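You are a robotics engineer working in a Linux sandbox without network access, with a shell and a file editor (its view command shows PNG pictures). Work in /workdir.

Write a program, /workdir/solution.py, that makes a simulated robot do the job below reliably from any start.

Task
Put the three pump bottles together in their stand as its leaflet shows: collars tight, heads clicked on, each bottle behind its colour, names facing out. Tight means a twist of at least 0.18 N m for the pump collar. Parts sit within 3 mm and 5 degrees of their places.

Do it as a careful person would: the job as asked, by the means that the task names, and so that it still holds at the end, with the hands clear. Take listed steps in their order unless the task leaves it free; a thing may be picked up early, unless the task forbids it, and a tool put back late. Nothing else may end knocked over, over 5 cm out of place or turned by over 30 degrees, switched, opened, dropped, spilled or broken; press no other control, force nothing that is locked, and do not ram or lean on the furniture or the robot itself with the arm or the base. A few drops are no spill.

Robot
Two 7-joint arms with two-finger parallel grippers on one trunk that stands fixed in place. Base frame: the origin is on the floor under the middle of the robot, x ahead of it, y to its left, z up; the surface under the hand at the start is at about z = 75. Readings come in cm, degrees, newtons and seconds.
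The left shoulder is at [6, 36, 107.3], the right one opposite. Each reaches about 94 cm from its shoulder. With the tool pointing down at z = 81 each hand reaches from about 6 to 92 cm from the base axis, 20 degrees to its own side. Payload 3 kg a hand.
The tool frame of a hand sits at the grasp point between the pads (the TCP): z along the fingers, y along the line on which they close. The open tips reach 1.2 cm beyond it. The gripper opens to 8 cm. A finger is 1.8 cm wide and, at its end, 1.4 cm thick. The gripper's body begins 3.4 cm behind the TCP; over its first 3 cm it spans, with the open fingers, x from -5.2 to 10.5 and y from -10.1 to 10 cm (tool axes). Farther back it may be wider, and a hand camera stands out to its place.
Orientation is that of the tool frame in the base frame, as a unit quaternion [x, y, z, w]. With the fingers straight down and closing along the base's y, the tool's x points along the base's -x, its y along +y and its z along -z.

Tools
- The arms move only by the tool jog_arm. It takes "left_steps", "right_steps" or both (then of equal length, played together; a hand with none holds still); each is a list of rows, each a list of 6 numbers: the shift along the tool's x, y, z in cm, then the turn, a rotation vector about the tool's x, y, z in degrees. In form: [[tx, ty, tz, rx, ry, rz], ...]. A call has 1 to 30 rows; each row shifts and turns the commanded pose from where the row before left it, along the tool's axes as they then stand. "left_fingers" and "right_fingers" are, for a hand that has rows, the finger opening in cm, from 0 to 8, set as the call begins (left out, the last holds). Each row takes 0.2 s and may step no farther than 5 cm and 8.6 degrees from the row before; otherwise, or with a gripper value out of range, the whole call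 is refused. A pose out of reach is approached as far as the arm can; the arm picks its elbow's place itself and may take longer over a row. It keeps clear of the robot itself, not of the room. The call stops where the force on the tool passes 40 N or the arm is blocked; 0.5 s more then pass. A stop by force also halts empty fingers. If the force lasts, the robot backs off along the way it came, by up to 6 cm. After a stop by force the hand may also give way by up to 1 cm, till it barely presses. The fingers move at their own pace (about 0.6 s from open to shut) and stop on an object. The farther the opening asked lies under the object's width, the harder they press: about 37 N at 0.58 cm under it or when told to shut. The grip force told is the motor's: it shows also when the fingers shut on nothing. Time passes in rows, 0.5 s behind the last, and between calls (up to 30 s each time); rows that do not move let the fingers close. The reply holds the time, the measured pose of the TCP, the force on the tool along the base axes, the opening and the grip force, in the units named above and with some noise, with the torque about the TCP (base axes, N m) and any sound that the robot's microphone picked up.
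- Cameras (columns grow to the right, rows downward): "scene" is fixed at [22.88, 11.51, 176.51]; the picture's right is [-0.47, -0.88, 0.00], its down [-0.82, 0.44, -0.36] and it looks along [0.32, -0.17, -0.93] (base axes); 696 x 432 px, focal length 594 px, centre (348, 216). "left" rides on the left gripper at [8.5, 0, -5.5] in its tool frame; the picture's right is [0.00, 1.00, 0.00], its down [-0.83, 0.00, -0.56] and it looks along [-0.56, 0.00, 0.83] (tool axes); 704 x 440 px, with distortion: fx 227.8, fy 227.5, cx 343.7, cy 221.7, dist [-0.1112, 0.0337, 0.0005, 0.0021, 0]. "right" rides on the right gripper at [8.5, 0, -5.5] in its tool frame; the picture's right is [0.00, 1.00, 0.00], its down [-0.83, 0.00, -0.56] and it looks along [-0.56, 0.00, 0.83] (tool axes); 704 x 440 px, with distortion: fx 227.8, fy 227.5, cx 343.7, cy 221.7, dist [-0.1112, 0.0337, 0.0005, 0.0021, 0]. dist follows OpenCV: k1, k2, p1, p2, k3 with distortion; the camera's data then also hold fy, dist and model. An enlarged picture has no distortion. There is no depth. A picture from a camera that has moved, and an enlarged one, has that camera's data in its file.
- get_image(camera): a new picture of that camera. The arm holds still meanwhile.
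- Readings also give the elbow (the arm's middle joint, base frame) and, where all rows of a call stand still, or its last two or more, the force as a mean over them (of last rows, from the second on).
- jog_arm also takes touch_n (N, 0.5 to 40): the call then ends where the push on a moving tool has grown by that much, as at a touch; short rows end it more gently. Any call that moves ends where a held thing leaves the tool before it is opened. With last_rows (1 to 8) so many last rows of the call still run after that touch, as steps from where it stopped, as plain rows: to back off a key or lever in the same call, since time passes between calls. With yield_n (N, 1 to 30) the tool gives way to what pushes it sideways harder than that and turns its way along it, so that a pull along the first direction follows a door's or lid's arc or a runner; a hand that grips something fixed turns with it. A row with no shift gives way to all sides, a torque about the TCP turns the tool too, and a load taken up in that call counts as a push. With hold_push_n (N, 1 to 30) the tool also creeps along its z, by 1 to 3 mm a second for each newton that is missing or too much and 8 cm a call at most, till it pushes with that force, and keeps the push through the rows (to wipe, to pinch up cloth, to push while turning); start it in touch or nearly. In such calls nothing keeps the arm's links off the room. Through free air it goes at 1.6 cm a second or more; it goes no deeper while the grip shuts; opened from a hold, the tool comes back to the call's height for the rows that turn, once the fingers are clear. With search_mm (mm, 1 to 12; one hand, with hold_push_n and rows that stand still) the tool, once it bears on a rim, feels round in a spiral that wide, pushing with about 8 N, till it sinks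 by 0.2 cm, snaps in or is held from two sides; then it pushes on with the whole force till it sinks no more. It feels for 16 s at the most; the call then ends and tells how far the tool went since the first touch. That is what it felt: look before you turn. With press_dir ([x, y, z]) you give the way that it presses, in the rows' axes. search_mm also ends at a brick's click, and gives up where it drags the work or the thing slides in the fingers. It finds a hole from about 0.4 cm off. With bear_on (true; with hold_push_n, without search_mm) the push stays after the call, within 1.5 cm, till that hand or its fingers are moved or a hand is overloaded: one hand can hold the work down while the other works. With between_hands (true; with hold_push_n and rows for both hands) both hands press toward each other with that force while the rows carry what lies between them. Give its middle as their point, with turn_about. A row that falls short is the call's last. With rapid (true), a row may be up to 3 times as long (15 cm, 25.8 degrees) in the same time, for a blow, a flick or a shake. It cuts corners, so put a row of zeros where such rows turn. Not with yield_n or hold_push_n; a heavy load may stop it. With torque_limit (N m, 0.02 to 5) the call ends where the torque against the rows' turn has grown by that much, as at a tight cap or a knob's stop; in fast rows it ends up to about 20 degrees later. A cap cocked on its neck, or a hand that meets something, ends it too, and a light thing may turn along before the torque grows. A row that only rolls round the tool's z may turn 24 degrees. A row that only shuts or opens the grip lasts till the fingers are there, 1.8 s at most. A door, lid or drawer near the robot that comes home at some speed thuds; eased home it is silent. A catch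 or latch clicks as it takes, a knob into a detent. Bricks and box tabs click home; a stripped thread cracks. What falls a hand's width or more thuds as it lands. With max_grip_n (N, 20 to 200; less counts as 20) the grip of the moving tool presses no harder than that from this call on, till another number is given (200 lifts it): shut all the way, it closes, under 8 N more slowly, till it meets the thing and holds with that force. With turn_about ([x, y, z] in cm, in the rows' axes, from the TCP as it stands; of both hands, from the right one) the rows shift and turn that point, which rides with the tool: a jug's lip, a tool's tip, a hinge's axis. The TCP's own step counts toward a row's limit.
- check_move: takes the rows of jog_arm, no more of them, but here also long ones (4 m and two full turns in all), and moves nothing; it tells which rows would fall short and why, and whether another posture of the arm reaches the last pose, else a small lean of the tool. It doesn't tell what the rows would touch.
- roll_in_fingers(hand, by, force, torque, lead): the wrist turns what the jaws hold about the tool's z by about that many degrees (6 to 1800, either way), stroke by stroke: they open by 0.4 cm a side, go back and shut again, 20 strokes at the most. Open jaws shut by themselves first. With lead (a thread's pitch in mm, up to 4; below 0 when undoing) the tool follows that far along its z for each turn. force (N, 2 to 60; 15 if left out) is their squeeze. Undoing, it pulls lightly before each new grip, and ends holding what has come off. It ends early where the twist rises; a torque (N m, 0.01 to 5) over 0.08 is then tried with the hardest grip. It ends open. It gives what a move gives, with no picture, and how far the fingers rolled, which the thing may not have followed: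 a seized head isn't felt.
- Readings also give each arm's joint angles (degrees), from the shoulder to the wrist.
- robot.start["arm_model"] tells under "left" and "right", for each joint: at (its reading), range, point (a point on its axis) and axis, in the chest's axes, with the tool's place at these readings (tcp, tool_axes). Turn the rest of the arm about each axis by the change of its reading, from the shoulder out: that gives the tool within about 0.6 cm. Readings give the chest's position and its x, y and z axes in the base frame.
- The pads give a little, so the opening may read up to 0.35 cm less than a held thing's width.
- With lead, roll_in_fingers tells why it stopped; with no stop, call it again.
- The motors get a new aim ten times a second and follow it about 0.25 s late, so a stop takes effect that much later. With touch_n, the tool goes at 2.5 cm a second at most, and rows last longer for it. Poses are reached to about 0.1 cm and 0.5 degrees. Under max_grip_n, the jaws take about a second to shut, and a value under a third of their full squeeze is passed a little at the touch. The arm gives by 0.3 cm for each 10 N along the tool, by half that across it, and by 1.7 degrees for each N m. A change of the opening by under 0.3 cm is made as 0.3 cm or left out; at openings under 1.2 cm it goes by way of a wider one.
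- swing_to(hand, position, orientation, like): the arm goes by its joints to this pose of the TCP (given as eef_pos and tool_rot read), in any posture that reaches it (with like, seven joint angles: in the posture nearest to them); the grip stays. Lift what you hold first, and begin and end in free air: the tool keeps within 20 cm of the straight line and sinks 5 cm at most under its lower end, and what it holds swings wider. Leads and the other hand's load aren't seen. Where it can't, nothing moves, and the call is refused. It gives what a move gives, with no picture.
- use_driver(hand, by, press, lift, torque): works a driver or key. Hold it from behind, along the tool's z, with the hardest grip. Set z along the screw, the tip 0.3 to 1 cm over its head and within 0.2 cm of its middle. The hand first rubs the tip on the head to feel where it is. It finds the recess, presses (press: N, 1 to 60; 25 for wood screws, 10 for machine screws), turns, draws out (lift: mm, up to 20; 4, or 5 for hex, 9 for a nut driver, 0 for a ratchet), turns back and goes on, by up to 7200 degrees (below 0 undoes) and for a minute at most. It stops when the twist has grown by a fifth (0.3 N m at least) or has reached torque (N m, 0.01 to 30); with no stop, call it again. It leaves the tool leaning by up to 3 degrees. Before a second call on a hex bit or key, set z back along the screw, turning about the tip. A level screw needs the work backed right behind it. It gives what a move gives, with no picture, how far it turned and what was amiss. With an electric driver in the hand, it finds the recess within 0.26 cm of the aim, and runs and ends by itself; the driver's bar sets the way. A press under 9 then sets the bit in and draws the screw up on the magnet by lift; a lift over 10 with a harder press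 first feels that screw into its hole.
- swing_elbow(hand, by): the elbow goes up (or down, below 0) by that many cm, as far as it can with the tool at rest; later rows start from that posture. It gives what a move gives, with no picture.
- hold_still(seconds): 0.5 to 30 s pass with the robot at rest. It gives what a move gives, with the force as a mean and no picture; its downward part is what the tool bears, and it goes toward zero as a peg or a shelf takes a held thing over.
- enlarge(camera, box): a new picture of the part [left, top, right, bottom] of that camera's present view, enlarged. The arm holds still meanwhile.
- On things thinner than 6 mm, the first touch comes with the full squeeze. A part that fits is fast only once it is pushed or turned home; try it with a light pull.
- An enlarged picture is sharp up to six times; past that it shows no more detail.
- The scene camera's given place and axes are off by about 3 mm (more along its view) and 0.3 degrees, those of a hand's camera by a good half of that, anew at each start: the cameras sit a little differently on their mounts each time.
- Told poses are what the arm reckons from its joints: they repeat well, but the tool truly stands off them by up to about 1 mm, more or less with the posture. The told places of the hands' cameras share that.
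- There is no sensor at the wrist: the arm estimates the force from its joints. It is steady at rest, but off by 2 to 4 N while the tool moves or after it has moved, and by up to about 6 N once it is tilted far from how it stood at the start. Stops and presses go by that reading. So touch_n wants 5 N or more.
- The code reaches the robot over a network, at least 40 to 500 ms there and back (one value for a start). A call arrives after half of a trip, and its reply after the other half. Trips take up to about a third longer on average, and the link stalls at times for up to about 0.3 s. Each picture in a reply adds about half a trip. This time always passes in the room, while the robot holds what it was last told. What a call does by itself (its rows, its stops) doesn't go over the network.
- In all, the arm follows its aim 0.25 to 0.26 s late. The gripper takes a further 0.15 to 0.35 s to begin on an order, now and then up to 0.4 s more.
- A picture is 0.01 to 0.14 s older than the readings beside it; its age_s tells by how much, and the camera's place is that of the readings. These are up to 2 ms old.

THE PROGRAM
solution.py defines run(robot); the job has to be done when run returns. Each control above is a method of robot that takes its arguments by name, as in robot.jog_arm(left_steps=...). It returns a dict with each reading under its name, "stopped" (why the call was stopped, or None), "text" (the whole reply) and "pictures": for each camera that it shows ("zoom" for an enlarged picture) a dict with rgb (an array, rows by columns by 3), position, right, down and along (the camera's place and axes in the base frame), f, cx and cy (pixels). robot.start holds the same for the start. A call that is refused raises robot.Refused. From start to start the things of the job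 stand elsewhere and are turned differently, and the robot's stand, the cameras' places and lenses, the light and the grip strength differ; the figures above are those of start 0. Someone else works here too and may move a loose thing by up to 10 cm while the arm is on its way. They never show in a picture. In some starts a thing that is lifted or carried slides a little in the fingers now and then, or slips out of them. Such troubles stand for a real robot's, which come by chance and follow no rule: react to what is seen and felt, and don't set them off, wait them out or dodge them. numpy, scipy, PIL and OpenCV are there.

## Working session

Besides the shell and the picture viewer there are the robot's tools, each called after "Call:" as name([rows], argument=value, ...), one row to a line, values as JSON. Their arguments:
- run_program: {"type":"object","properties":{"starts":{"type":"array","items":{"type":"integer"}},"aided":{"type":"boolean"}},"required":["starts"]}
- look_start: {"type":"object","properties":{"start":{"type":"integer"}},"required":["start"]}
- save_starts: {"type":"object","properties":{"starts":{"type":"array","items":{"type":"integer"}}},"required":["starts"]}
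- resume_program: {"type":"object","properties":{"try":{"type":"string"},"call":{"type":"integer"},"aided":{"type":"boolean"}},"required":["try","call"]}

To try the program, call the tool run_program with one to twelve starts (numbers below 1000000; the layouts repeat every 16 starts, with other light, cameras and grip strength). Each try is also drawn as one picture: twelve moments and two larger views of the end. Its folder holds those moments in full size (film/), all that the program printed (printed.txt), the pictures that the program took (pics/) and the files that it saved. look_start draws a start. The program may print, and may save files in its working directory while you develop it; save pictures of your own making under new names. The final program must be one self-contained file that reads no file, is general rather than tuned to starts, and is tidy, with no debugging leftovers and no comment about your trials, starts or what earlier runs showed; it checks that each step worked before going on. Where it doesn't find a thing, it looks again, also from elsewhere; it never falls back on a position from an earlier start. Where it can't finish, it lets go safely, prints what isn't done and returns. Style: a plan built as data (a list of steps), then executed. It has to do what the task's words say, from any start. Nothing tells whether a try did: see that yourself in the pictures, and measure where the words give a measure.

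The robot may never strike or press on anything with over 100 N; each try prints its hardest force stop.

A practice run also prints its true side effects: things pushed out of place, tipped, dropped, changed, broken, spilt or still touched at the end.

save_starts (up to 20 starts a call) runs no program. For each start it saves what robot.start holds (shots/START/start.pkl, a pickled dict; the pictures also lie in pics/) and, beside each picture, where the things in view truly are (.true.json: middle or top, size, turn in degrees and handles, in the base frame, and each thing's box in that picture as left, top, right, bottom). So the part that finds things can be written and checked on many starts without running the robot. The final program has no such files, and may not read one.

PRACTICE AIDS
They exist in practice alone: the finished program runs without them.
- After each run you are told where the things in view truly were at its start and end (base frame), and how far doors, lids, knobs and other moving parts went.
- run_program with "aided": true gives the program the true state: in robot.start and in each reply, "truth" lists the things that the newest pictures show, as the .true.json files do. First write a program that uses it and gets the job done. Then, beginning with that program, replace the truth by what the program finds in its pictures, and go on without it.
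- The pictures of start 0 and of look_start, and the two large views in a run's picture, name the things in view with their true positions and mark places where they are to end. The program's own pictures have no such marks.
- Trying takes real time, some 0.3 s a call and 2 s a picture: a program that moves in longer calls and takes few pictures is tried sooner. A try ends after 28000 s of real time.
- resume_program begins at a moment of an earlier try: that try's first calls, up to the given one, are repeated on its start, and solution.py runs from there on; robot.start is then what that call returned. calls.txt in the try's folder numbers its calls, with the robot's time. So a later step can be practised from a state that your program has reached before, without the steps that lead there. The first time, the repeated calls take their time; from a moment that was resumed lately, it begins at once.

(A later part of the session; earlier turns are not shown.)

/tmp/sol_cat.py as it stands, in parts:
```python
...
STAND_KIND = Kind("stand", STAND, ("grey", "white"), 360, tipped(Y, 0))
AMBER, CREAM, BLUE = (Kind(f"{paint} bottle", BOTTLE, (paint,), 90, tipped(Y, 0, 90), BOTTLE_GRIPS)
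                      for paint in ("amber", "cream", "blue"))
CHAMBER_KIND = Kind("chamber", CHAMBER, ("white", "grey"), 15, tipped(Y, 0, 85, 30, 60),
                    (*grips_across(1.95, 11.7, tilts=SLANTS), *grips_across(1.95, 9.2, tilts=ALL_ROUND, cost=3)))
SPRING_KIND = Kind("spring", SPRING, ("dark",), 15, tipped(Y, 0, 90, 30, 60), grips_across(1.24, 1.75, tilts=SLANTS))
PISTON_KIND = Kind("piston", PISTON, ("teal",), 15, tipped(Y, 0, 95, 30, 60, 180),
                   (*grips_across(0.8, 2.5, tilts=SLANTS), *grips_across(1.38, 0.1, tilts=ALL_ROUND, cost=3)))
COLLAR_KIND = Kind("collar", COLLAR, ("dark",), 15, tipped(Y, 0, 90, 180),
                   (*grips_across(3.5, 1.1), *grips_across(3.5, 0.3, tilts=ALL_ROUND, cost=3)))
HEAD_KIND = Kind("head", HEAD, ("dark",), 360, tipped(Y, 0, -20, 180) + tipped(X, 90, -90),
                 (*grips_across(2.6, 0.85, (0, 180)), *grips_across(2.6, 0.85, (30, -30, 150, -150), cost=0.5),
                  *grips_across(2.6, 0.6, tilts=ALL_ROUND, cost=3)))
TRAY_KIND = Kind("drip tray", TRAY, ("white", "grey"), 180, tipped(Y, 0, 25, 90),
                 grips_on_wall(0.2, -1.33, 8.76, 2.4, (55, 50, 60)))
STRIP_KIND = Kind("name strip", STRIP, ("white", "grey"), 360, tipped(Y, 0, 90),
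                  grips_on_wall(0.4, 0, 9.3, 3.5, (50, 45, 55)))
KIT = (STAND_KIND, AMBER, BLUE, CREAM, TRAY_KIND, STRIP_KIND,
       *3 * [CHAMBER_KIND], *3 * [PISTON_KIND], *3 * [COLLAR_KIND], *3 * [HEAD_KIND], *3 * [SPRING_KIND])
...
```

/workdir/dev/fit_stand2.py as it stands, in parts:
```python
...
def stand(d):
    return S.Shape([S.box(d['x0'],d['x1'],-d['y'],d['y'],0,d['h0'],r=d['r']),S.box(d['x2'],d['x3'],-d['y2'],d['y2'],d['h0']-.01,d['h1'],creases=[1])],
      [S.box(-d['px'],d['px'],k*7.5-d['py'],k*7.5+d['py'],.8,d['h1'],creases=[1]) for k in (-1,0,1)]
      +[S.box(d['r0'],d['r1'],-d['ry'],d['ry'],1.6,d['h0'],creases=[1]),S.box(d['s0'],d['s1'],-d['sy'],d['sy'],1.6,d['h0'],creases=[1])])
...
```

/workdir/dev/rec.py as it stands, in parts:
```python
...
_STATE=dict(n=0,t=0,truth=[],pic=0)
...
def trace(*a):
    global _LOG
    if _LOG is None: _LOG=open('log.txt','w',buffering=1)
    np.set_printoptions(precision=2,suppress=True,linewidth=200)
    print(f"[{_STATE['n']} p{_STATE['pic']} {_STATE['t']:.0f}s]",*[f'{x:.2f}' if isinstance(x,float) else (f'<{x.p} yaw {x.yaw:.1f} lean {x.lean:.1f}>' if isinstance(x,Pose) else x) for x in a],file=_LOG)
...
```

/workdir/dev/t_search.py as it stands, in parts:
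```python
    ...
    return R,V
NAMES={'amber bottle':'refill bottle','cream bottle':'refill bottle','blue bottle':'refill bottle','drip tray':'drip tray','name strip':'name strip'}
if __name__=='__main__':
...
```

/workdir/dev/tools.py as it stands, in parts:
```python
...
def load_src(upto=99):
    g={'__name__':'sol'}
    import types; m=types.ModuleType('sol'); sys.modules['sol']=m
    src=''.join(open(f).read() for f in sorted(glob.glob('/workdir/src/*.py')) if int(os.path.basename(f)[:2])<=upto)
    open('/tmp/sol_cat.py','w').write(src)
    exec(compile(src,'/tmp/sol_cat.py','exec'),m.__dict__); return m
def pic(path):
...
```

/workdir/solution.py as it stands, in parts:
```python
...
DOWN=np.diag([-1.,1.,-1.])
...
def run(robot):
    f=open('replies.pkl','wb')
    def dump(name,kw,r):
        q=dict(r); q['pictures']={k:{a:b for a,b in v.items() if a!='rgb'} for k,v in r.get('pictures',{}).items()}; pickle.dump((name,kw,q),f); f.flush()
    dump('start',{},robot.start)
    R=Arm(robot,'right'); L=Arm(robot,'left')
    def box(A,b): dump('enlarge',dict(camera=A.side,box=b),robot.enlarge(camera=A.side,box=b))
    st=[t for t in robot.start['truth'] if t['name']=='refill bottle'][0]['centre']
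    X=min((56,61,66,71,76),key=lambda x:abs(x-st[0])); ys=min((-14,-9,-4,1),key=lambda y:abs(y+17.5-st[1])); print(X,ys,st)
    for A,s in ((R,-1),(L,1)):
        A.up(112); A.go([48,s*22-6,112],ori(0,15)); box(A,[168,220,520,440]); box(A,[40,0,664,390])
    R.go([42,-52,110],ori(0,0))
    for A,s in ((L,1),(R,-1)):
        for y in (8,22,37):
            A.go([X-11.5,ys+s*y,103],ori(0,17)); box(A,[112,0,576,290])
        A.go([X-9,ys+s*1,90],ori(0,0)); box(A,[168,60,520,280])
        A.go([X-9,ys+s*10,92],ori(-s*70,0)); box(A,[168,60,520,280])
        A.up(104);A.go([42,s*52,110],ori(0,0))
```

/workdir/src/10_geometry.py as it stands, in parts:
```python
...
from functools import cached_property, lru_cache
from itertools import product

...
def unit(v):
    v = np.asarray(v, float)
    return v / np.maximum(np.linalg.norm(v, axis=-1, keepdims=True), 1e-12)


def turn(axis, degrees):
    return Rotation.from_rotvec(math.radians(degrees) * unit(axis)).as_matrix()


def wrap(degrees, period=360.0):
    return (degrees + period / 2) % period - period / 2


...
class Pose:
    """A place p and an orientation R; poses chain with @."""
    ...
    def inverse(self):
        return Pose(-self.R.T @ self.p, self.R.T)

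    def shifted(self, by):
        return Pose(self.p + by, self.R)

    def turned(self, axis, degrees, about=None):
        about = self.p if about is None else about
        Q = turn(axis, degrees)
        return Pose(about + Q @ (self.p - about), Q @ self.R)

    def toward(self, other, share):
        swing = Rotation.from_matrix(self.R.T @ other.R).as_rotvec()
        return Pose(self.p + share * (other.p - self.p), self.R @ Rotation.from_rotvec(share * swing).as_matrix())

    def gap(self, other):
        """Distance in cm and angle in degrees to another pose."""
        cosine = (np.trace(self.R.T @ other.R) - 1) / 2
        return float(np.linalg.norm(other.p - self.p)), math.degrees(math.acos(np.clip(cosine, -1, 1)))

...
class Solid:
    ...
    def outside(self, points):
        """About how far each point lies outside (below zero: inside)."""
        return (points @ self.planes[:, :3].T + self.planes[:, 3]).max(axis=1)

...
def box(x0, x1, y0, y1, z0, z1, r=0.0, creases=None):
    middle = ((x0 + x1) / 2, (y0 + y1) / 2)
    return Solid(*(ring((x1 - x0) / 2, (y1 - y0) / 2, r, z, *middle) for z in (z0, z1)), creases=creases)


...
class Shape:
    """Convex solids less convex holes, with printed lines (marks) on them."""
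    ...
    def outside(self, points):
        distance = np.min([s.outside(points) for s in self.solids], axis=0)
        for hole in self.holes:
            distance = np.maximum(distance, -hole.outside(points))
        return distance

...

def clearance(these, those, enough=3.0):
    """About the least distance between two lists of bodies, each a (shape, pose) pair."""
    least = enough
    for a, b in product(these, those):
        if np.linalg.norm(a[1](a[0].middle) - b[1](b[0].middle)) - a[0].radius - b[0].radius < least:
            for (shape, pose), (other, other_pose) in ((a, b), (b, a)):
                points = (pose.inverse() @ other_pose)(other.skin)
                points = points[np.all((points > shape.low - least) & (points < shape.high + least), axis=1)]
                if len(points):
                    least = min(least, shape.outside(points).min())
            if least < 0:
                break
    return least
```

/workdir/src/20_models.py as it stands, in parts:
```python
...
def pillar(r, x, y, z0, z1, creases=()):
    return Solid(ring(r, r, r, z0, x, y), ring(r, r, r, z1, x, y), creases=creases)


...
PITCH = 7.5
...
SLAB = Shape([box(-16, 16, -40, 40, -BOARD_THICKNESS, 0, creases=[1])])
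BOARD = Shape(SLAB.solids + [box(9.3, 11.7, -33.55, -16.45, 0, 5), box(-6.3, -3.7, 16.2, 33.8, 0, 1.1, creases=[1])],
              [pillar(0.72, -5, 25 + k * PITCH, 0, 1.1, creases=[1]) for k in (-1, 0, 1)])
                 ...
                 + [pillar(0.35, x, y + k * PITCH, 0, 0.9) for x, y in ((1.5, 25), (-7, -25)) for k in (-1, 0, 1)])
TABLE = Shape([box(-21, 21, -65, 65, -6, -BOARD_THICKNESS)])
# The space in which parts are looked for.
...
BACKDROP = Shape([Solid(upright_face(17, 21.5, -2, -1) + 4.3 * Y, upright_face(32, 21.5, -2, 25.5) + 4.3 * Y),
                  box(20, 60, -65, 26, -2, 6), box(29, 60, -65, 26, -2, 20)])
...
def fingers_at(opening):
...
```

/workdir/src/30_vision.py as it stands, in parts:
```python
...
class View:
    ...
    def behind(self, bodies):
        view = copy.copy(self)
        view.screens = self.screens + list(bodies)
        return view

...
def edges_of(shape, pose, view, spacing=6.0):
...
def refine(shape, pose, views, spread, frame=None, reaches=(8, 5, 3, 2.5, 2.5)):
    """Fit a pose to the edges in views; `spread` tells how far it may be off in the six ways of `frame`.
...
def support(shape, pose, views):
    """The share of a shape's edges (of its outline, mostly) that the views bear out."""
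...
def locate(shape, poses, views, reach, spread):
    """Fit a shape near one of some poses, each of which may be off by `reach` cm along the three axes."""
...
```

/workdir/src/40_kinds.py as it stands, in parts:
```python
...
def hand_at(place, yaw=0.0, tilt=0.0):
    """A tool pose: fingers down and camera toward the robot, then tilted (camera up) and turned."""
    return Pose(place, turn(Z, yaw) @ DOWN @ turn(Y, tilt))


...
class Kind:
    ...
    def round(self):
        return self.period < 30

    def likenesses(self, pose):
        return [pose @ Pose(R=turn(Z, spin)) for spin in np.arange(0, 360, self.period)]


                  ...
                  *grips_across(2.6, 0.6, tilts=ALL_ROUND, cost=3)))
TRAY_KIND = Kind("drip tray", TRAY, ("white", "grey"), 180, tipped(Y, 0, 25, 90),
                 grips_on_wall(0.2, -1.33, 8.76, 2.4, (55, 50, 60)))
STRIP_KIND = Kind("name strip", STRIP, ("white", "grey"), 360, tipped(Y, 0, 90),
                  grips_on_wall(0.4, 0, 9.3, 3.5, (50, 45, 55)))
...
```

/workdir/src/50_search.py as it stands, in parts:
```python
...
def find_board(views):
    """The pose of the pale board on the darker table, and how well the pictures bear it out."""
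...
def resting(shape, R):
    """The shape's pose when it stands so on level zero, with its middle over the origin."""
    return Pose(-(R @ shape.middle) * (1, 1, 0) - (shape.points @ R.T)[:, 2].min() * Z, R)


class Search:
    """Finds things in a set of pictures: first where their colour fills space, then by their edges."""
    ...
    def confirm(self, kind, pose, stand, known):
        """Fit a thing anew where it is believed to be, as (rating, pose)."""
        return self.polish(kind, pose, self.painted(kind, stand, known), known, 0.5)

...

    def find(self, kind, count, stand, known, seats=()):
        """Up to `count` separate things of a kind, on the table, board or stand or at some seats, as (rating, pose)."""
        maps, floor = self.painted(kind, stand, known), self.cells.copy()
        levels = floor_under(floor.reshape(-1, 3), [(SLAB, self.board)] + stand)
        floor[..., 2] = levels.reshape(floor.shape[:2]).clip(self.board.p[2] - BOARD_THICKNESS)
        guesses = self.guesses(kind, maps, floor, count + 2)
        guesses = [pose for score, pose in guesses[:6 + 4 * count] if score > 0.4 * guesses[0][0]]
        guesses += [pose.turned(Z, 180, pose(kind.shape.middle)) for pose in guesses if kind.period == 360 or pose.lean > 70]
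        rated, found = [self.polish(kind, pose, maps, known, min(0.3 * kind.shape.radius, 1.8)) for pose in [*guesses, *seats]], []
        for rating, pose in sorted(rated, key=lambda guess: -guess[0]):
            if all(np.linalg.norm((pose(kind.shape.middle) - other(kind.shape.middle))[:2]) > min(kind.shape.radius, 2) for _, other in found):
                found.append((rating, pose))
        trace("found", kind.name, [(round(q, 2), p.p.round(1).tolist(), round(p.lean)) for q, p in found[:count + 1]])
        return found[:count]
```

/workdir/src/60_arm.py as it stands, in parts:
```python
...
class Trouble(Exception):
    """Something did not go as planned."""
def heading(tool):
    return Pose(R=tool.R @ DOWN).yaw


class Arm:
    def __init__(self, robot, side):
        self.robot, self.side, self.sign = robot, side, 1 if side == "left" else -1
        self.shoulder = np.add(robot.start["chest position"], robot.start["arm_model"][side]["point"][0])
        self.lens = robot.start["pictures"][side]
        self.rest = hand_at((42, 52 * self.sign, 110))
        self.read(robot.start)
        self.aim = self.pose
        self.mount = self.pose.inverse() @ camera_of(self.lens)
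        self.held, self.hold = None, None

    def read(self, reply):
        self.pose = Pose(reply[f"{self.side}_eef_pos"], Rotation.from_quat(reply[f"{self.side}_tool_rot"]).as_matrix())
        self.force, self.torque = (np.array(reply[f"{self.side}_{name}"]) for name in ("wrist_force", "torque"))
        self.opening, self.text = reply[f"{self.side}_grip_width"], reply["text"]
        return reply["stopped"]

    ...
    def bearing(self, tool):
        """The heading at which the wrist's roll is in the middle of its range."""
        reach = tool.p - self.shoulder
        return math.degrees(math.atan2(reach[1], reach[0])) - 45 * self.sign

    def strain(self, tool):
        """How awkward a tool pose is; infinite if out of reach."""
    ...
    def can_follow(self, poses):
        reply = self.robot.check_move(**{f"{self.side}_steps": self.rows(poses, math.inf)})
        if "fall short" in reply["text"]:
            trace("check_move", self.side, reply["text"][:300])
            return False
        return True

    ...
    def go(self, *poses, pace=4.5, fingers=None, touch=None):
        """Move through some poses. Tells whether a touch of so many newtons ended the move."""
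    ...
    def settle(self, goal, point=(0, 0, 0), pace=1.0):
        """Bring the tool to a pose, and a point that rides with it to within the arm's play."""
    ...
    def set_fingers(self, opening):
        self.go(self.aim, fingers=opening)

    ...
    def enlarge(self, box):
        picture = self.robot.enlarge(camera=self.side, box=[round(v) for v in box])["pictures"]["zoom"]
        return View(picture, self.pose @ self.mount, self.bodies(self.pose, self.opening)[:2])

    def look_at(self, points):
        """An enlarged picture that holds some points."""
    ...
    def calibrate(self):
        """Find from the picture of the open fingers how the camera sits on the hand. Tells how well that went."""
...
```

```bash
cd /workdir && python3 - <<'E'
p='src/10_geometry.py'; s=open(p).read()
s=s[:s.index('def clearance(these')].rstrip()+'''

    def nearest(self, points, enough):
        points = points[np.all((points > self.low - enough) & (points < self.high + enough), axis=1)]
        return min(self.outside(points).min(), enough) if len(points) else enough


class Obstacles:
    """Bodies, each a (shape, pose) pair, to keep clear of."""

    def __init__(self, bodies):
        self.bodies = [(shape, pose.inverse(), pose(shape.skin)) for shape, pose in bodies]
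        self.low, self.high = (np.array([end(skin, axis=0) for _, _, skin in self.bodies]) for end in (np.min, np.max))

    def clearance(self, bodies, enough):
        """About the least distance to some other bodies, if it is less than enough."""
        for shape, pose in bodies:
            skin, back = pose(shape.skin), pose.inverse()
            apart = np.maximum(self.low - skin.max(axis=0), skin.min(axis=0) - self.high).max(axis=1)
            for k in np.flatnonzero(apart < enough):
                other, other_back, other_skin = self.bodies[k]
                enough = other.nearest(other_back(skin), shape.nearest(back(other_skin), enough))
                if enough < 0:
                    return enough
        return enough
'''
open(p,'w').write(s)
p='src/20_models.py'; s=open(p).read()
i=s.index('BOARD = Shape(SLAB');j=s.index('TABLE = Shape')
s=s[:i]+'''RACKS = [box(9.3, 11.7, -33.55, -16.45, 0, 5), box(-6.3, -3.7, 16.2, 33.8, 0, 1.1, creases=[1])]
BOARD = Shape(SLAB.solids + RACKS, [pillar(0.72, -5, 25 + k * PITCH, 0, 1.1, creases=[1]) for k in (-1, 0, 1)])
FIXTURES = [Shape([solid]) for solid in RACKS + [box(-13.4, -12.25, 18, 32, 0, 0.8), box(-11.75, -10.6, 18, 32, 0, 0.8)]
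            + [pillar(0.35, x, y + k * PITCH, 0, 0.9) for x, y in ((1.5, 25), (-7, -25)) for k in (-1, 0, 1)]]
'''+s[j:]
open(p,'w').write(s)
p='src/50_search.py'; s=open(p).read()
s=s.replace("known, seats=()):","known):").replace("on the table, board or stand or at some seats,","on the table, board or stand,").replace("for pose in [*guesses, *seats]]","for pose in guesses]")
open(p,'w').write(s)
E
cat > src/65_plan.py <<'E'


# ---------------------------------------------------------------- the plan

@dataclass(frozen=True, eq=False)
class Step:
    """One part and its seat in the stand's frame. All heights are of the part's foot over that seat."""
    kind: Kind
    seat: tuple
    rim: float              # where it meets what it goes into
    hosts: tuple = ()       # what guides it, in turn; the stand if nothing else
    stop: float = 0.0       # where plain lowering ends
    fall: float = 0.0       # from where it may drop home, if the fingers can't follow
    finish: str = None      # what makes it fast

    def __str__(self):
        slot = {PITCH: " (left)", 0: " (middle)", -PITCH: " (right)"}[self.seat[1]] if self.hosts else ""
        return f"{self.finish or 'put in'} the {self.kind.name}{slot}"


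SLOTS = ((AMBER, PITCH), (CREAM, 0), (BLUE, -PITCH))

# In the order of the leaflet.
PLAN = [
    *(Step(bottle, (0, y, 0.8), rim=2.7) for bottle, y in SLOTS),
    *(Step(CHAMBER_KIND, (0, y, 1.8), rim=11.4, hosts=(bottle,)) for bottle, y in SLOTS),
    *(Step(SPRING_KIND, (0, y, 10.2), rim=4.2, hosts=(CHAMBER_KIND,), fall=3.6) for _, y in SLOTS),
    *(Step(PISTON_KIND, (0, y, 13.2), rim=1.2, hosts=(CHAMBER_KIND,)) for _, y in SLOTS),
    *(Step(COLLAR_KIND, (0, y, 12.0), rim=5.4, hosts=(PISTON_KIND, bottle), stop=0.6, finish="tighten") for bottle, y in SLOTS),
    *(Step(HEAD_KIND, (0, y, 16.35), rim=1.05, hosts=(PISTON_KIND, COLLAR_KIND), stop=1.0, finish="click on") for _, y in SLOTS),
    Step(TRAY_KIND, (-5.28, 0, 1.6), rim=0.75),
    Step(STRIP_KIND, (-7.76, 0, 1.6), rim=0.75, fall=0.3),
]


# ---------------------------------------------------------------- what is known of the table

@dataclass(eq=False)
class Thing:
    kind: Kind
    pose: Pose = None       # None while it is in a hand or lost

    @property
    def body(self):
        return self.kind.shape, self.pose

    @property
    def middle(self):
        return self.pose(self.kind.shape.middle)

    @property
    def points(self):
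        return self.pose(self.kind.shape.points)

    @property
    def top(self):
        return self.pose(self.kind.shape.high[2] * Z)


def tidied(kind, pose):
    """The same pose, upright if it nearly is; a round thing is spun so that its y is level."""
    if pose.lean < 5:
        R = turn(Z, 0 if kind.round else pose.yaw)
    elif kind.round and pose.lean < 175:
        level = unit(np.cross(Z, pose.R[:, 2]))
        R = np.column_stack([np.cross(level, pose.R[:, 2]), level, pose.R[:, 2]])
    else:
        R = DOWN if kind.round else pose.R
    return Pose(pose(kind.shape.middle) - R @ kind.shape.middle, R)


class Bench:
    def __init__(self):
        self.board = None
        self.things = [Thing(kind) for kind in KIT]
        self.stand = self.things[0]
        self.placed = {}

    def loose(self, kind=None):
        return [thing for thing in self.things[1:] if thing not in self.placed.values() and kind in (None, thing.kind)]

    def bodies(self, but=()):
        return [thing.body for thing in self.things if thing.pose and thing not in but]

    def fixtures(self):
        return [(shape, self.board) for shape in FIXTURES]

    def furniture(self):
        return self.fixtures() + [(shape, self.board) for shape in (SLAB, TABLE, BACKDROP)]

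    def hosts(self, step):
        slot = {thing.kind: thing for other, thing in self.placed.items() if other.seat[:2] == step.seat[:2]}
        return [slot[kind] for kind in step.hosts] or [self.stand]

    def seat(self, step, host=None):
        """Where a step's part belongs: by the stand, or under the top of a host as that really stands."""
        seat = self.stand.pose @ Pose(step.seat)
        if host in (None, self.stand):
            return seat
        own = next(other for other, thing in self.placed.items() if thing is host)
        return Pose(host.top + (step.seat[2] - own.seat[2] - host.kind.shape.high[2]) * Z, seat.R)

    def move(self, thing, pose):
        """Note a thing's new pose; the stand takes along what is in it."""
        if thing is self.stand and thing.pose:
            for part in self.placed.values():
                part.pose = pose @ thing.pose.inverse() @ part.pose
        thing.pose = pose

    def lose(self, thing):
        thing.pose = None
        self.placed = {step: other for step, other in self.placed.items() if other is not thing}

    def update(self, views):
        """Check in wide pictures that the loose things are where they were, and search for those that are not."""
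        self.board = refine(BOARD, self.board, views, (0.3, 0.3, 0.3, 0, 0, 0.5), reaches=(4, 3, 2.5))
        search = Search(views, self.board)
        rating, pose = search.confirm(STAND_KIND, self.stand.pose, [], self.bodies([self.stand])) if self.stand.pose else (0, None)
        if rating < 0.35:
            (rating, pose), = search.find(STAND_KIND, 1, [], [])
        if rating < 0.25:
            return
        self.move(self.stand, tidied(STAND_KIND, pose))
        for thing in self.loose():
            if thing.pose:
                rating, pose = search.confirm(thing.kind, thing.pose, [self.stand.body], self.bodies([self.stand, thing]))
                thing.pose = tidied(thing.kind, pose) if rating > 0.3 else None
        for kind in dict.fromkeys(KIT[1:]):
            lost = [thing for thing in self.loose(kind) if not thing.pose]
            found = search.find(kind, len(lost), [self.stand.body], self.bodies([self.stand])) if lost else []
            for thing, (rating, pose) in zip(lost, found):
                thing.pose = tidied(kind, pose) if rating > 0.2 else None
E
cat > src/70_routes.py <<'E'


# ---------------------------------------------------------------- choosing grips and ways

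def sweep(poses, spacing):
    """Poses along a path, about `spacing` cm apart at the hand's ends."""
    yield poses[0]
    for a, b in zip(poses, poses[1:]):
        distance, angle = a.gap(b)
        count = math.ceil((distance + angle / 5) / spacing)
        yield from (a.toward(b, k / count) for k in range(1, count + 1))


def raised(pose, by):
    return pose.shifted(by * Z)


def at_level(pose, level):
    return raised(pose, level - pose.p[2])


def lowest(bodies):
    return min(pose(shape.points)[:, 2].min() for shape, pose in bodies)


class Router:
    """Finds clear ways for an arm with a given opening and load: up, across and down."""

    def __init__(self, arm, obstacles, opening, load=None, skyline=0.0):
        self.arm, self.obstacles, self.opening, self.load, self.skyline = arm, obstacles, opening, load, skyline

    def room(self, poses, enough, needed=0.0):
        for pose in sweep(poses, max(enough, 1.2)):
            enough = self.obstacles.clearance(self.arm.bodies(pose, self.opening, self.load), enough)
            if enough < needed:
                break
        return enough

    def crossing(self, start, goal):
        """Poses from start to goal that roll the wrist the way that it can go."""
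        first, last = (self.arm.bearing(tool) + wrap(heading(tool) - self.arm.bearing(tool)) for tool in (start, goal))
        unturned = start.turned(Z, -first), goal.turned(Z, -last)
        shares = np.linspace(0, 1, 2 + int(abs(last - first) / 70))
        return [unturned[0].toward(unturned[1], share).turned(Z, first + share * (last - first)) for share in shares]

    def way_up(self, pose):
        """The pose, and if something hangs over it, a pose beside it from which the hand can rise."""
        needed = min(self.room([pose], 0.9), 0.8) - 0.15
        for aside in (None, -X, -Y, Y, unit(-X - Y), unit(Y - X), X):
            way = [pose] if aside is None else [pose, pose.shifted(4 * aside)]
            if self.room(way + [raised(way[-1], 20)], 1.5, needed) >= needed:
                return way
        return [pose, pose]

    def route(self, start, goal):
        """Legs, each a list of poses, from start to goal; None if there is no way."""
        if self.arm.strain(goal) == math.inf or self.room([goal], 0.3) < 0.1:
            return None
        near = start.gap(goal)[0] < 9 and start.gap(goal)[1] < 20
        needed = min(self.room([start], 1.5), self.room([goal], 1.5)) - 0.1
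        if near and self.room([start, goal], 1.5, needed) >= needed:
            return [[start, goal]]
        out, back = self.way_up(start), self.way_up(goal)
        hanging = max(pose.p[2] - lowest(self.arm.bodies(pose, self.opening, self.load)) for pose in (start, goal))
        low = max(start.p[2], goal.p[2], 0 if near else self.skyline + hanging + 1.5)
        for level in np.arange(low, max(low, 112) + 1, 2.5):
            across = self.crossing(at_level(out[-1], level), at_level(back[-1], level))
            if self.room(across, 2.5, 1.8) >= 1.8:
                legs = [out, [out[-1], across[0]], across, [across[-1], back[-1]], back[::-1]]
                return [leg for leg in legs if len(leg) > 2 or max(leg[0].gap(leg[-1])) > 0.01]
        return None


@dataclass
class Grasp:
    """An arm's way to take a thing: `hold` is the thing's pose in the tool frame."""
    arm: Arm
    thing: Thing
    grip: Grip
    hold: Pose
    opening: float

    @property
    def tool(self):
        return self.thing.pose @ self.hold.inverse()

    @property
    def hover(self):
        """The tool pose with the fingertips just over the thing."""
        return raised(self.tool, self.thing.points[:, 2].max() + 1.5 - lowest([(fingers_at(1.0), self.tool)]))


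@dataclass
class Transfer:
    """A grasp, and the likeness of the goal (as a spin) and the height over it at which the thing is let go."""
    grasp: Grasp
    spin: Pose
    height: float

    def tool(self, goal, height, hold=None):
        return raised(goal @ self.spin, height) @ (hold or self.grasp.hold).inverse()


class Planner:
    def __init__(self, bench, arms):
        self.bench, self.arms = bench, arms

    def obstacles(self, arm, but=(), extra=()):
        idle = [body for other in self.arms if other is not arm for body in other.bodies(other.rest, 8.0)]
        return Obstacles(self.bench.furniture() + self.bench.bodies(but) + idle + list(extra))

    def router(self, arm, opening, load=None, but=()):
        tops = [thing.points[:, 2].max() for thing in self.bench.loose() if thing.pose and thing not in but]
        return Router(arm, self.obstacles(arm, but), opening, load, max(tops, default=0))

    @staticmethod
    def ranked(arm, grip, poses):
        """The reachable ones of some poses of a thing, as (cost, pose), easiest first."""
        costs = [(arm.strain(pose @ grip.tool) + 6 * abs((pose.R @ grip.tool.R)[2, 1]), pose) for pose in poses]
        return sorted((pair for pair in costs if pair[0] < 6), key=lambda pair: pair[0])

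    def grasps(self, arm, thing, grip, extra=()):
        """The clear ways to take a thing with a grip, best first."""
        obstacles = self.obstacles(arm, extra=extra)
        others = Obstacles(self.bench.fixtures() + self.bench.bodies([thing]) + list(extra))
        found = []
        for cost, pose in self.ranked(arm, grip, thing.kind.likenesses(thing.pose)):
            if len(found) > 1 and cost > sorted(pair[0] for pair in found)[1]:
                break
            for slack in (1.6, 1.0):
                grasp = Grasp(arm, thing, grip, (pose @ grip.tool).inverse() @ thing.pose, min(grip.width + slack, 8.0))
                way = [grasp.tool, grasp.hover]
                if Router(arm, obstacles, grasp.opening).room(way, 0.3, 0.08) >= 0.08:
                    found.append((cost + 1.6 - slack + 3 * (1 - Router(arm, others, grasp.opening).room(way, 1.0)), grasp))
                    break
        return [grasp for _, grasp in sorted(found, key=lambda pair: pair[0])]

    def releases(self, arm, thing, grip, goal, rim, fall):
        """The clear ways to let a thing go at a goal, best first, as (pose of the thing, height)."""
        router = Router(arm, self.obstacles(arm, [thing]), min(grip.width + 1.0, 8.0))
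        for _, pose in self.ranked(arm, grip, thing.kind.likenesses(goal)):
            tool = pose @ grip.tool
            height = next((h for h in np.arange(0, fall + 0.01, 0.1) if router.room([raised(tool, h)], 0.3) >= 0.12), None)
            if height is not None and router.room([raised(tool, height), raised(tool, rim + 3)], 0.3, 0.1) >= 0.1:
                yield pose, height

    def transfers(self, thing, goal, rim=0.0, fall=0.0, dearest=3.0):
        """The ways to bring a thing to a goal in one grip, best first."""
        options = []
        for arm, grip in product(self.arms, thing.kind.grips):
            if grip.cost < dearest and (picks := self.ranked(arm, grip, thing.kind.likenesses(thing.pose))):
                if puts := self.ranked(arm, grip, thing.kind.likenesses(goal)):
                    options.append((grip.cost + picks[0][0] + puts[0][0], arm, grip))
        for _, arm, grip in sorted(options, key=lambda option: option[0]):
            if grasps := self.grasps(arm, thing, grip)[:2]:
                for (pose, height), grasp in product(islice(self.releases(arm, thing, grip, goal, rim, fall), 2), grasps):
                    yield Transfer(grasp, goal.inverse() @ pose @ grip.tool @ grasp.hold, height)

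    def lifted(self, arm, tool, load, but=()):
        """The tool pose at which a load that was just taken has come free."""
        obstacles = self.obstacles(arm, but)
        rise = next((h for h in np.arange(2.5, 16, 1.5) if obstacles.clearance([(load[0], raised(tool, h) @ load[1])], 1) > 0.6), 2.5)
        return raised(tool, rise)

    def feasible(self, transfer, goal, rim):
        """Whether there are clear ways for a whole transfer, and the arm can follow them."""
        grasp, arm, thing = transfer.grasp, transfer.grasp.arm, transfer.grasp.thing
        load = thing.kind.shape, grasp.hold
        lifted = self.lifted(arm, grasp.tool, load, [thing])
        there = self.router(arm, grasp.opening).route(arm.aim, grasp.hover)
        back = there and self.router(arm, grasp.grip.width, load, [thing]).route(lifted, transfer.tool(goal, rim + 3))
        if not back:
            return False
        there, back = ([pose for leg in legs for pose in leg[1:]] for legs in (there, back))
        return arm.can_follow([*there, grasp.tool, lifted, *back, transfer.tool(goal, transfer.height)])

    def direct(self, thing, goal, rim=0.0, fall=0.0, dearest=3.0):
        tried = islice(self.transfers(thing, goal, rim, fall, dearest), 16)
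        return next((transfer for transfer in tried if self.feasible(transfer, goal, rim)), None)

    def free_spots(self, thing, R, extra=()):
        """Poses at which a thing can be set down on the board with room around it, best first."""
        shape, board = thing.kind.shape, self.bench.board
        others = Obstacles(self.bench.fixtures() + self.bench.bodies([thing]) + list(extra))
        spots = []
        for x, y in product(np.arange(-13.5, 12, 2.5), np.arange(-35, 36, 2.5)):
            pose = board @ Pose((x, y, 0)) @ resting(shape, R)
            if np.all(np.abs(board.inverse()(pose(shape.points))[:, :2]) < (15.5, 39.5)):
                if (room := others.clearance([(shape, pose)], 5)) > 1.2:
                    spots.append((np.linalg.norm(pose.p[:2] - (48, 0)) / 8 - room, pose))
        chosen = []
        for _, pose in sorted(spots, key=lambda pair: pair[0]):
            if all(pose.gap(other)[0] > 4.5 for other in chosen):
                chosen.append(pose)
        return chosen[:8]

    def staged(self, thing, step, extra=()):
        """A transfer to a free spot from which the thing is better placed for its step, and that spot."""
        kind, seat = thing.kind, self.bench.seat(step)
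        for spot in self.free_spots(thing, np.eye(3), extra):
            was, thing.pose = thing.pose, spot
            useful = next(self.transfers(thing, seat, step.rim, step.fall), None)
            thing.pose = was
            if useful and (transfer := self.direct(thing, spot, fall=0.5, dearest=9)):
                return transfer, spot
        if thing.pose.lean > 120:
            side = next(R for R in kind.rests if abs(R[2, 2]) < 0.2)
            for yaw in (0, 90, 180, 270):
                for spot in self.free_spots(thing, turn(Z, yaw) @ side, extra)[:3]:
                    if transfer := self.direct(thing, spot, fall=0.5, dearest=9):
                        return transfer, spot
        return None, None
E
sed -i 's/from itertools import product/from itertools import islice, product/' src/10_geometry.py
cat > src/80_job.py <<'E'


# ---------------------------------------------------------------- doing the job

# Where each hand takes its wide pictures, as x, y (to its own side), yaw and tilt over the board.
SURVEYS = (((4.5, 5, 0, 15), (-5, 13, 0, 20), (4.5, 27, 0, 15), (-5, 37, 0, 20)),
           ((-3, 3, 0, 25), (9, 14, 70, 20), (9, 30, 90, 25), (-6, 46, 70, 20)))
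# Sideways offsets for fresh tries at a seat.
NUDGES = ((0, 0, 0), (0, 0, 0), (0.12, 0, 0), (-0.12, 0, 0), (0, 0.12, 0), (0, -0.12, 0))
TOUCH = 6.0


class Job:
    def __init__(self, robot):
        self.robot = robot
        self.arms = [Arm(robot, side) for side in ("left", "right")]
        self.bench = Bench()
        self.planner = Planner(self.bench, self.arms)

    # ---- getting about

    def travel(self, arm, goal, opening=None):
        for other in self.arms:
            if other is not arm and other.aim.gap(other.rest)[0] > 1:
                self.follow(other, other.rest, None)
        self.follow(arm, goal, opening)

    def follow(self, arm, goal, opening):
        router = self.planner.router(arm, opening or arm.opening, arm.load)
        legs = router.route(arm.aim, goal)
        if legs is None:
            raise Trouble(f"there is no clear way for the {arm.side} arm")
        trace("route", arm.side, [leg[-1].p.round(1).tolist() for leg in legs], round(heading(goal)))
        for leg in legs:
            pace = np.clip(2 * router.room(leg, 2.3), 1.2, 3.0 if arm.held else 4.5)
            arm.go(*leg[1:], pace=pace, fingers=opening if leg is legs[-1] else None)

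    # ---- looking

    def get_ready(self):
        """Calibrate the cameras and find the board."""
        for arm in self.arms:
            arm.go(at_level(arm.aim, max(arm.aim.p[2], 112)), fingers=8.0)
        for x, y in ((48, 22), (58, 20), (42, 28)):
            views = []
            for arm in self.arms:
                arm.go(hand_at((x, y * arm.sign, 112), tilt=15))
                arm.calibrated = arm.calibrated or arm.calibrate()
                views.append(arm.enlarge((40, 0, 664, 390)))
            self.bench.board, quality = find_board(views)
            trace("board", self.bench.board, quality)
            if quality > 0.7 and all(arm.calibrated for arm in self.arms):
                return
        if quality < 0.5:
            raise Trouble("the board with the parts was not found")

    def survey(self):
        """Look over the whole table, and from more sides if a thing is still missing."""
        views = []
        for spots in SURVEYS:
            for arm in self.arms:
                for x, y, yaw, tilt in spots:
                    pose = self.bench.board @ hand_at((x, y * arm.sign, 28), yaw * arm.sign, tilt)
                    while arm.strain(pose) == math.inf and pose.p[0] > 35:
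                        pose = pose.shifted(-X)
                    self.travel(arm, pose, 8.0)
                    views.append(arm.enlarge((88, 0, 600, 320)))
            self.bench.update(views)
            if all(thing.pose for thing in self.bench.things):
                return

    def inspect(self, arm, hover, points, opening=None):
        """Two close pictures: from a step aside, as nearly over the points as may be, and from the hover pose."""
        router = self.planner.router(arm, opening or arm.opening, arm.load)
        back, across = unit(hover.R[:, 0] * (-1, -1, 0)), unit(hover.R[:, 1] * (1, 1, 0))
        asides = [hover.shifted(by + rise * Z) for by in (6 * back, 3.5 * back, 5 * across, -5 * across, -4 * back) for rise in (1.5, 4)]
        aside = next((pose for pose in asides if arm.strain(pose) < math.inf and router.room([pose], 1.5) > 1.0
                      and router.room([hover, pose], 0.5) > 0.15), raised(hover, 2))
        views = []
        for pose in (aside, hover):
            self.travel(arm, pose, opening)
            arm.go(pose)
            carried = [arm.pose(arm.hold(arm.held.kind.shape.points))] if arm.held and pose is hover else []
            views.append(arm.look_at(np.vstack([points, *carried])).behind(arm.bodies(arm.pose, arm.opening, arm.load)[4:]))
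        return views

    def relocate(self, thing, views, reach=0.5, level=0.25, lean=4.0):
        """Fit a thing anew in close pictures. Tells how well they bear it out."""
        kind = thing.kind
        views = [view.behind(self.bench.bodies([thing]) + self.bench.fixtures()) for view in views]
        spin = 0 if kind.round else 3
        pose = locate(kind.shape, [thing.pose], views, (reach, reach, level), (0.3, 0.3, 0.3, lean, lean, spin))
        if pose.lean < 5:
            pose = refine(kind.shape, Pose(pose.p, thing.pose.R if kind.round and thing.pose.lean < 5 else tidied(kind, pose).R), views,
                          (0.2, 0.2, 0.2, 0.7, 0.7, spin), reaches=(5, 3, 2.5))
        quality = min(support(kind.shape, pose, [view]) for view in views[-1:]), support(kind.shape, pose, views)
        trace("relocated", kind.name, pose, "moved", pose.p - thing.pose.p, np.array(quality), compare(kind, pose))
        sketch(views, [(kind.shape, pose)], kind.name)
        if min(quality) > 0.5:
            self.bench.move(thing, pose)
        return min(quality) > 0.5

    def refit_hold(self, arm, view):
        """Measure how the held thing sits in the fingers; it may have slid or swung."""
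        shape, views = arm.held.kind.shape, [arm.own(view)]
        pads = Pose((0, 0, 0.6))
        spread = (0.08, 0.04, 0.08, 1.0, 2.5, 0.0 if arm.held.kind.round else 2.5)
        kept = refine(shape, arm.hold, views, spread, frame=pads)
        swung = [arm.hold.turned(Y, angle, pads.p) for angle in np.arange(-15, 16, 3 if shape.radius < 4 else 1.5)]
        slid = locate(shape, swung, views, (0.5, 0, 1.0), (0.2, 0.04, 0.2, 1.5, 1.5, spread[5]))
        qualities = [support(shape, hold, views) for hold in (kept, slid)]
        hold = slid if qualities[1] > qualities[0] + 0.05 else kept
        trace("hold", arm.held.kind.name, "kept", kept.p - arm.hold.p, arm.hold.gap(kept)[1], "slid", slid.p - arm.hold.p, arm.hold.gap(slid)[1], np.array(qualities), compare(arm.held.kind, arm.pose @ hold))
        sketch(views, [(shape, hold)], "held " + arm.held.kind.name)
        if max(qualities) < 0.45:
            raise Trouble(f"the {arm.held.kind.name} does not sit in the fingers as it should")
        arm.hold = hold

    # ---- taking and letting go

    def take(self, grasp):
        """Find a thing exactly, and close the fingers on it."""
        arm, thing = grasp.arm, grasp.thing
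        views = self.inspect(arm, grasp.hover, margin(thing.points, 1.0), grasp.opening)
        if not self.relocate(thing, views, reach=0.8):
            if thing in self.bench.loose():
                self.bench.lose(thing)
            raise Trouble(f"the {thing.kind.name} is not where it was")
        if self.planner.router(arm, grasp.opening).room([grasp.tool, grasp.hover], 0.3) < -0.1:
            raise Trouble(f"there is no room to take the {thing.kind.name}")
        tool = grasp.tool if thing.pose.lean > 5 else tidied_tool(grasp)
        arm.go(at_level(tool, grasp.hover.p[2]), pace=1.5)
        if arm.go(tool, pace=0.5, touch=TOUCH) and arm.pose.p[2] > tool.p[2] + 0.25:
            raise Trouble(f"the fingers met something over the {thing.kind.name}")
        arm.settle(tool)
        arm.set_fingers(0.0)
        trace("gripped", thing.kind.name, arm.opening, arm.force)
        if not max(grasp.grip.width - 0.45, 0.07) < arm.opening < grasp.grip.width + 0.3:
            arm.set_fingers(grasp.opening)
            if thing in self.bench.loose():
                self.bench.lose(thing)
            raise Trouble(f"the fingers did not get the {thing.kind.name}")

    def lift(self, grasp):
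        arm = grasp.arm
        arm.held, arm.hold, grasp.thing.pose = grasp.thing, grasp.hold, None
        arm.go(self.planner.lifted(arm, arm.aim, arm.load), pace=1.0)

    def open(self, arm):
        """Open the fingers a little; what they held is taken to stay where it is."""
        if arm.held:
            arm.held.pose, arm.held = arm.pose @ arm.hold, None
        arm.set_fingers(min(arm.opening + 1.1, 8.0))

    def withdraw(self, arm, thing):
        """Raise the open fingers over a thing."""
        arm.go(raised(arm.aim, max(thing.points[:, 2].max() + 1.5 - lowest([(fingers_at(1.0), arm.aim)]), 1.5)), pace=0.8)

    def set_down(self, transfer, spot):
        """Stand the held thing on a free spot."""
        arm, thing = transfer.grasp.arm, transfer.grasp.thing
        self.travel(arm, transfer.tool(spot, 3, arm.hold))
        self.refit_hold(arm, arm.look_at(margin(arm.pose(arm.hold(thing.kind.shape.points)), 1.0)))
        arm.go(transfer.tool(spot, 1 + transfer.height, arm.hold), pace=1.0)
        arm.go(transfer.tool(spot, transfer.height - 0.15, arm.hold), pace=0.25, touch=TOUCH)
        self.open(arm)
        thing.pose = tidied(thing.kind, at_level(thing.pose, spot.p[2]))
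        self.withdraw(arm, thing)

    def stage(self, thing, step, extra=()):
        transfer, spot = self.planner.staged(thing, step, extra)
        if transfer is None:
            raise Trouble(f"neither hand can take the {thing.kind.name}")
        trace("stage", thing.kind.name, thing.pose, "to", spot, transfer.grasp.arm.side, transfer.grasp.grip.cost)
        self.take(transfer.grasp)
        self.lift(transfer.grasp)
        self.set_down(transfer, spot)

    # ---- putting a part in its place

    def seat_points(self, step):
        """What a close picture of a step's seat should hold."""
        rim = raised(self.bench.seat(step), step.rim)
        return margin(rim.p[None], 2.5) if step.hosts else margin(rim(step.kind.shape.points * (1, 1, 0)), 2.0)

    def insert(self, transfer, step):
        """Lower the held part into its seat, looking and aiming anew whenever it meets a rim."""
        arm, bench = transfer.grasp.arm, self.bench
        hosts, end = bench.hosts(step), max(step.stop, transfer.height)
        for nudge in NUDGES:
            views = self.inspect(arm, transfer.tool(bench.seat(step, hosts[0]), step.rim + 3, arm.hold), self.seat_points(step))
            self.refit_hold(arm, views[-1])
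            for host in hosts:
                if not self.relocate(host, views, lean=0.3 if host is bench.stand else 2.0):
                    raise Trouble(f"the {host.kind.name} is not where it was")
            first, last = (bench.seat(step, host).shifted(nudge) for host in (hosts[0], hosts[-1]))
            arm.go(transfer.tool(first, step.rim + 1.5, arm.hold), pace=1.0)
            arm.settle(transfer.tool(first, step.rim + 0.3, arm.hold), arm.hold.p)
            over = max(step.rim - 0.6, end)
            way = [(first, over), (last, max(over - 0.8, end)), (last, end - (0.0 if transfer.height or step.stop > 0.8 else 0.15))]
            arm.go(*(transfer.tool(seat, height, arm.hold) for seat, height in way), pace=0.4, touch=TOUCH)
            height = arm.pose(arm.hold.p)[2] - last.p[2]
            trace("inserted", step.kind.name, "height", height, "end", end, arm.force, compare(step.kind, arm.pose @ arm.hold))
            if height < end + 0.3:
                bench.placed[step] = arm.held
                arm.held.pose, arm.held = arm.pose @ arm.hold, None
                return
            arm.go(at_level(arm.aim, transfer.tool(first, step.rim + 3, arm.hold).p[2]), pace=0.8)
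        raise Trouble(f"the {step.kind.name} would not go in")

    def bring(self, step):
        """Take a part for a step, by way of a free spot if need be, and lower it into its seat."""
        for _ in range(4):
            things = sorted((thing for thing in self.bench.loose(step.kind) if thing.pose), key=lambda thing: -thing.pose.p[1])
            if not things:
                raise Trouble(f"no {step.kind.name} was found")
            seat = self.bench.seat(step)
            for thing in things:
                if transfer := self.planner.direct(thing, seat, step.rim, max(step.fall, step.stop)):
                    trace("transfer", thing.kind.name, thing.pose, transfer.grasp.arm.side, "cost", transfer.grasp.grip.cost, "open", transfer.grasp.opening, "height", transfer.height)
                    self.take(transfer.grasp)
                    self.lift(transfer.grasp)
                    self.insert(transfer, step)
                    return transfer.grasp.arm
            self.stage(things[0], step)
        raise Trouble(f"the {step.kind.name} could not be brought to its place")

    def tighten(self, arm, step):
        """Screw the collar down, then measure the twist that it bears."""
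        collar = self.bench.placed[step]
        upright = hand_at((*self.bench.seat(step, self.bench.hosts(step)[-1]).p[:2], 0), heading(arm.aim))
        level = self.bench.seat(step, self.bench.hosts(step)[-1]).p[2] + COLLAR_KIND.grips[0].tool.p[2]
        self.open(arm)
        for turns in range(6):
            arm.settle(at_level(upright, level + max(step.stop - 0.2 * turns, 0)))
            stop = arm.read(self.robot.roll_in_fingers(hand=arm.side, by=240, force=25, torque=0.28, lead=3))
            arm.aim = arm.pose
            trace("rolled", stop, arm.pose.p, heading(arm.pose), arm.text[-120:].replace("\n", " | "), compare(step.kind, collar.pose))
            if stop:
                break
        for _ in range(3):
            arm.settle(at_level(upright, level))
            slack = arm.torque[2]
            arm.set_fingers(0.0)
            for _ in range(20):
                pose = arm.aim.turned(Z, -2)
                arm.go(pose, pose, pose)
                if arm.torque[2] - slack > 0.33:
                    break
            loaded = arm.torque[2]
            self.open(arm)
            trace("twist", _, slack, loaded, arm.torque[2], compare(step.kind, collar.pose))
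            if loaded - arm.torque[2] > 0.22:
                collar.pose = self.bench.seat(step, self.bench.hosts(step)[-1])
                arm.settle(at_level(upright, level))
                arm.set_fingers(0.0)
                arm.go(arm.aim.turned(Z, 4.5), pace=0.5)
                return
        raise Trouble("the collar does not get tight")

    def click_on(self, arm, step):
        """Press the head straight down until it snaps onto the stem."""
        start, weight = arm.pose, arm.force[2]
        for _ in range(22):
            pose = arm.aim.shifted(0.5 * (start.p - arm.pose.p) * (1, 1, 0) - 0.12 * Z)
            arm.go(pose, pose, pose)
            trace("press", arm.pose.p, arm.force, "snap" in arm.text)
            if "snap" in arm.text or arm.force[2] - weight > 31:
                break
        snapped = "snap" in arm.text
        arm.aim = raised(arm.pose, -0.03 * (arm.force[2] - weight))
        arm.go(raised(arm.pose, -0.1), pace=0.2)
        self.bench.placed[step].pose = self.bench.seat(step, self.bench.hosts(step)[-1])
        if not snapped:
            raise Trouble("the head did not click")

    def check(self, arm, step):
        """See that the part sits in its place."""
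        bench, thing = self.bench, self.bench.placed[step]
        host = bench.hosts(step)[-1]
        thing.pose = bench.seat(step, host)
        self.withdraw(arm, thing)
        views = self.inspect(arm, arm.aim, np.vstack([self.seat_points(step), thing.top]))
        if step.finish == "tighten":
            views = [arm.look_at(np.vstack([bench.stand.points, host.points]))] + views
            self.relocate(bench.stand, views[:1], level=0, lean=0.3)
        self.relocate(host, views, lean=0.3 if host is bench.stand else 2.0)
        seen = self.relocate(thing, views, level=0.7)
        off = bench.seat(step, host).inverse() @ thing.pose
        trace("CHECK", str(step), seen, off, "host yaw", (bench.stand.pose.inverse() @ host.pose).yaw)

    def do(self, step):
        arm = self.bring(step)
        if step.finish:
            {"tighten": self.tighten, "click on": self.click_on}[step.finish](arm, step)
        self.open(arm)
        self.check(arm, step)


def margin(points, by):
    return np.vstack([points + by * way for way in (X, -X, Y, -Y)])


def tidied_tool(grasp):
    """The tool pose of a grasp on a thing that is taken to stand exactly upright."""
    pose = grasp.thing.pose
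    upright = Pose(R=turn(Z, pose.yaw))
    point = grasp.hold.inverse().p
    return Pose(pose(point) - upright(point), upright.R) @ grasp.hold.inverse()


def run(robot):
    job = Job(robot)
    job.get_ready()
    job.survey()
    for step in PLAN:
        trace("STEP", str(step))
        job.do(step)
    for arm in job.arms:
        job.travel(arm, arm.rest)
E
sed -i 's/        self.held, self.hold = None, None/        self.held, self.hold, self.calibrated = None, None, False/' src/60_arm.py
cat >> dev/rec.py <<'E'
_NAMES={'amber bottle':'refill bottle','cream bottle':'refill bottle','blue bottle':'refill bottle','drip tray':'drip tray','name strip':'name strip'}
def compare(kind,pose):
    c=pose(kind.shape.middle); tt=[t for t in _STATE['truth'] or [] if t['name']==_NAMES.get(kind.name,'pump '+kind.name)]
    if not tt: return ''
    t=min(tt,key=lambda t:np.linalg.norm(c-t['centre'])); e=c-t['centre']
    return f"[vs truth {e.round(2)} yaw {t['yaw']+90:.0f} tilt {t['tilt']}]" if np.linalg.norm(e)<3 else ''
def sketch(views,items,label):
    ims=[]
    for v in views[-2:]:
        im=np.clip(v.rgb[...,::-1]*min(2.5,130/v.rgb.mean()),0,255).astype(np.uint8).copy()
        for shape,pose in items:
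            e=edges_of(shape,pose,v,9)
            for p,o in zip(e.pixels,e.outline): cv2.circle(im,tuple((p*16).round().astype(int)),22,(0,0,255) if o else (0,255,0),-1,cv2.LINE_AA,4)
        ims.append(cv2.resize(im,(704,440)))
    _STATE['k']=_STATE.get('k',0)+1
    cv2.imwrite(f"k{_STATE['k']:03d}_p{_STATE['pic']}_{label.replace(' ','_')}.jpg",np.hstack(ims),[1,80])
E
cat > build.sh <<'E'
#!/bin/bash
# dev build by default; "final" strips the trace lines
cd /workdir
if [ "$1" = final ]; then cat src/*.py | grep -v -E '^\s*(trace|sketch)\(' > solution.py; else cat src/*.py dev/rec.py $1 > solution.py; fi
python3 -c "import ast;ast.parse(open('solution.py').read())" && wc -l solution.py
E
chmod +x build.sh; ./build.sh; sed -i "s/    exec(compile(src/    m.trace=m.sketch=m.compare=lambda *a:None\n    exec(compile(src/" dev/tools.py; python3 -c "import solution"
```

```text
1616 solution.py
```

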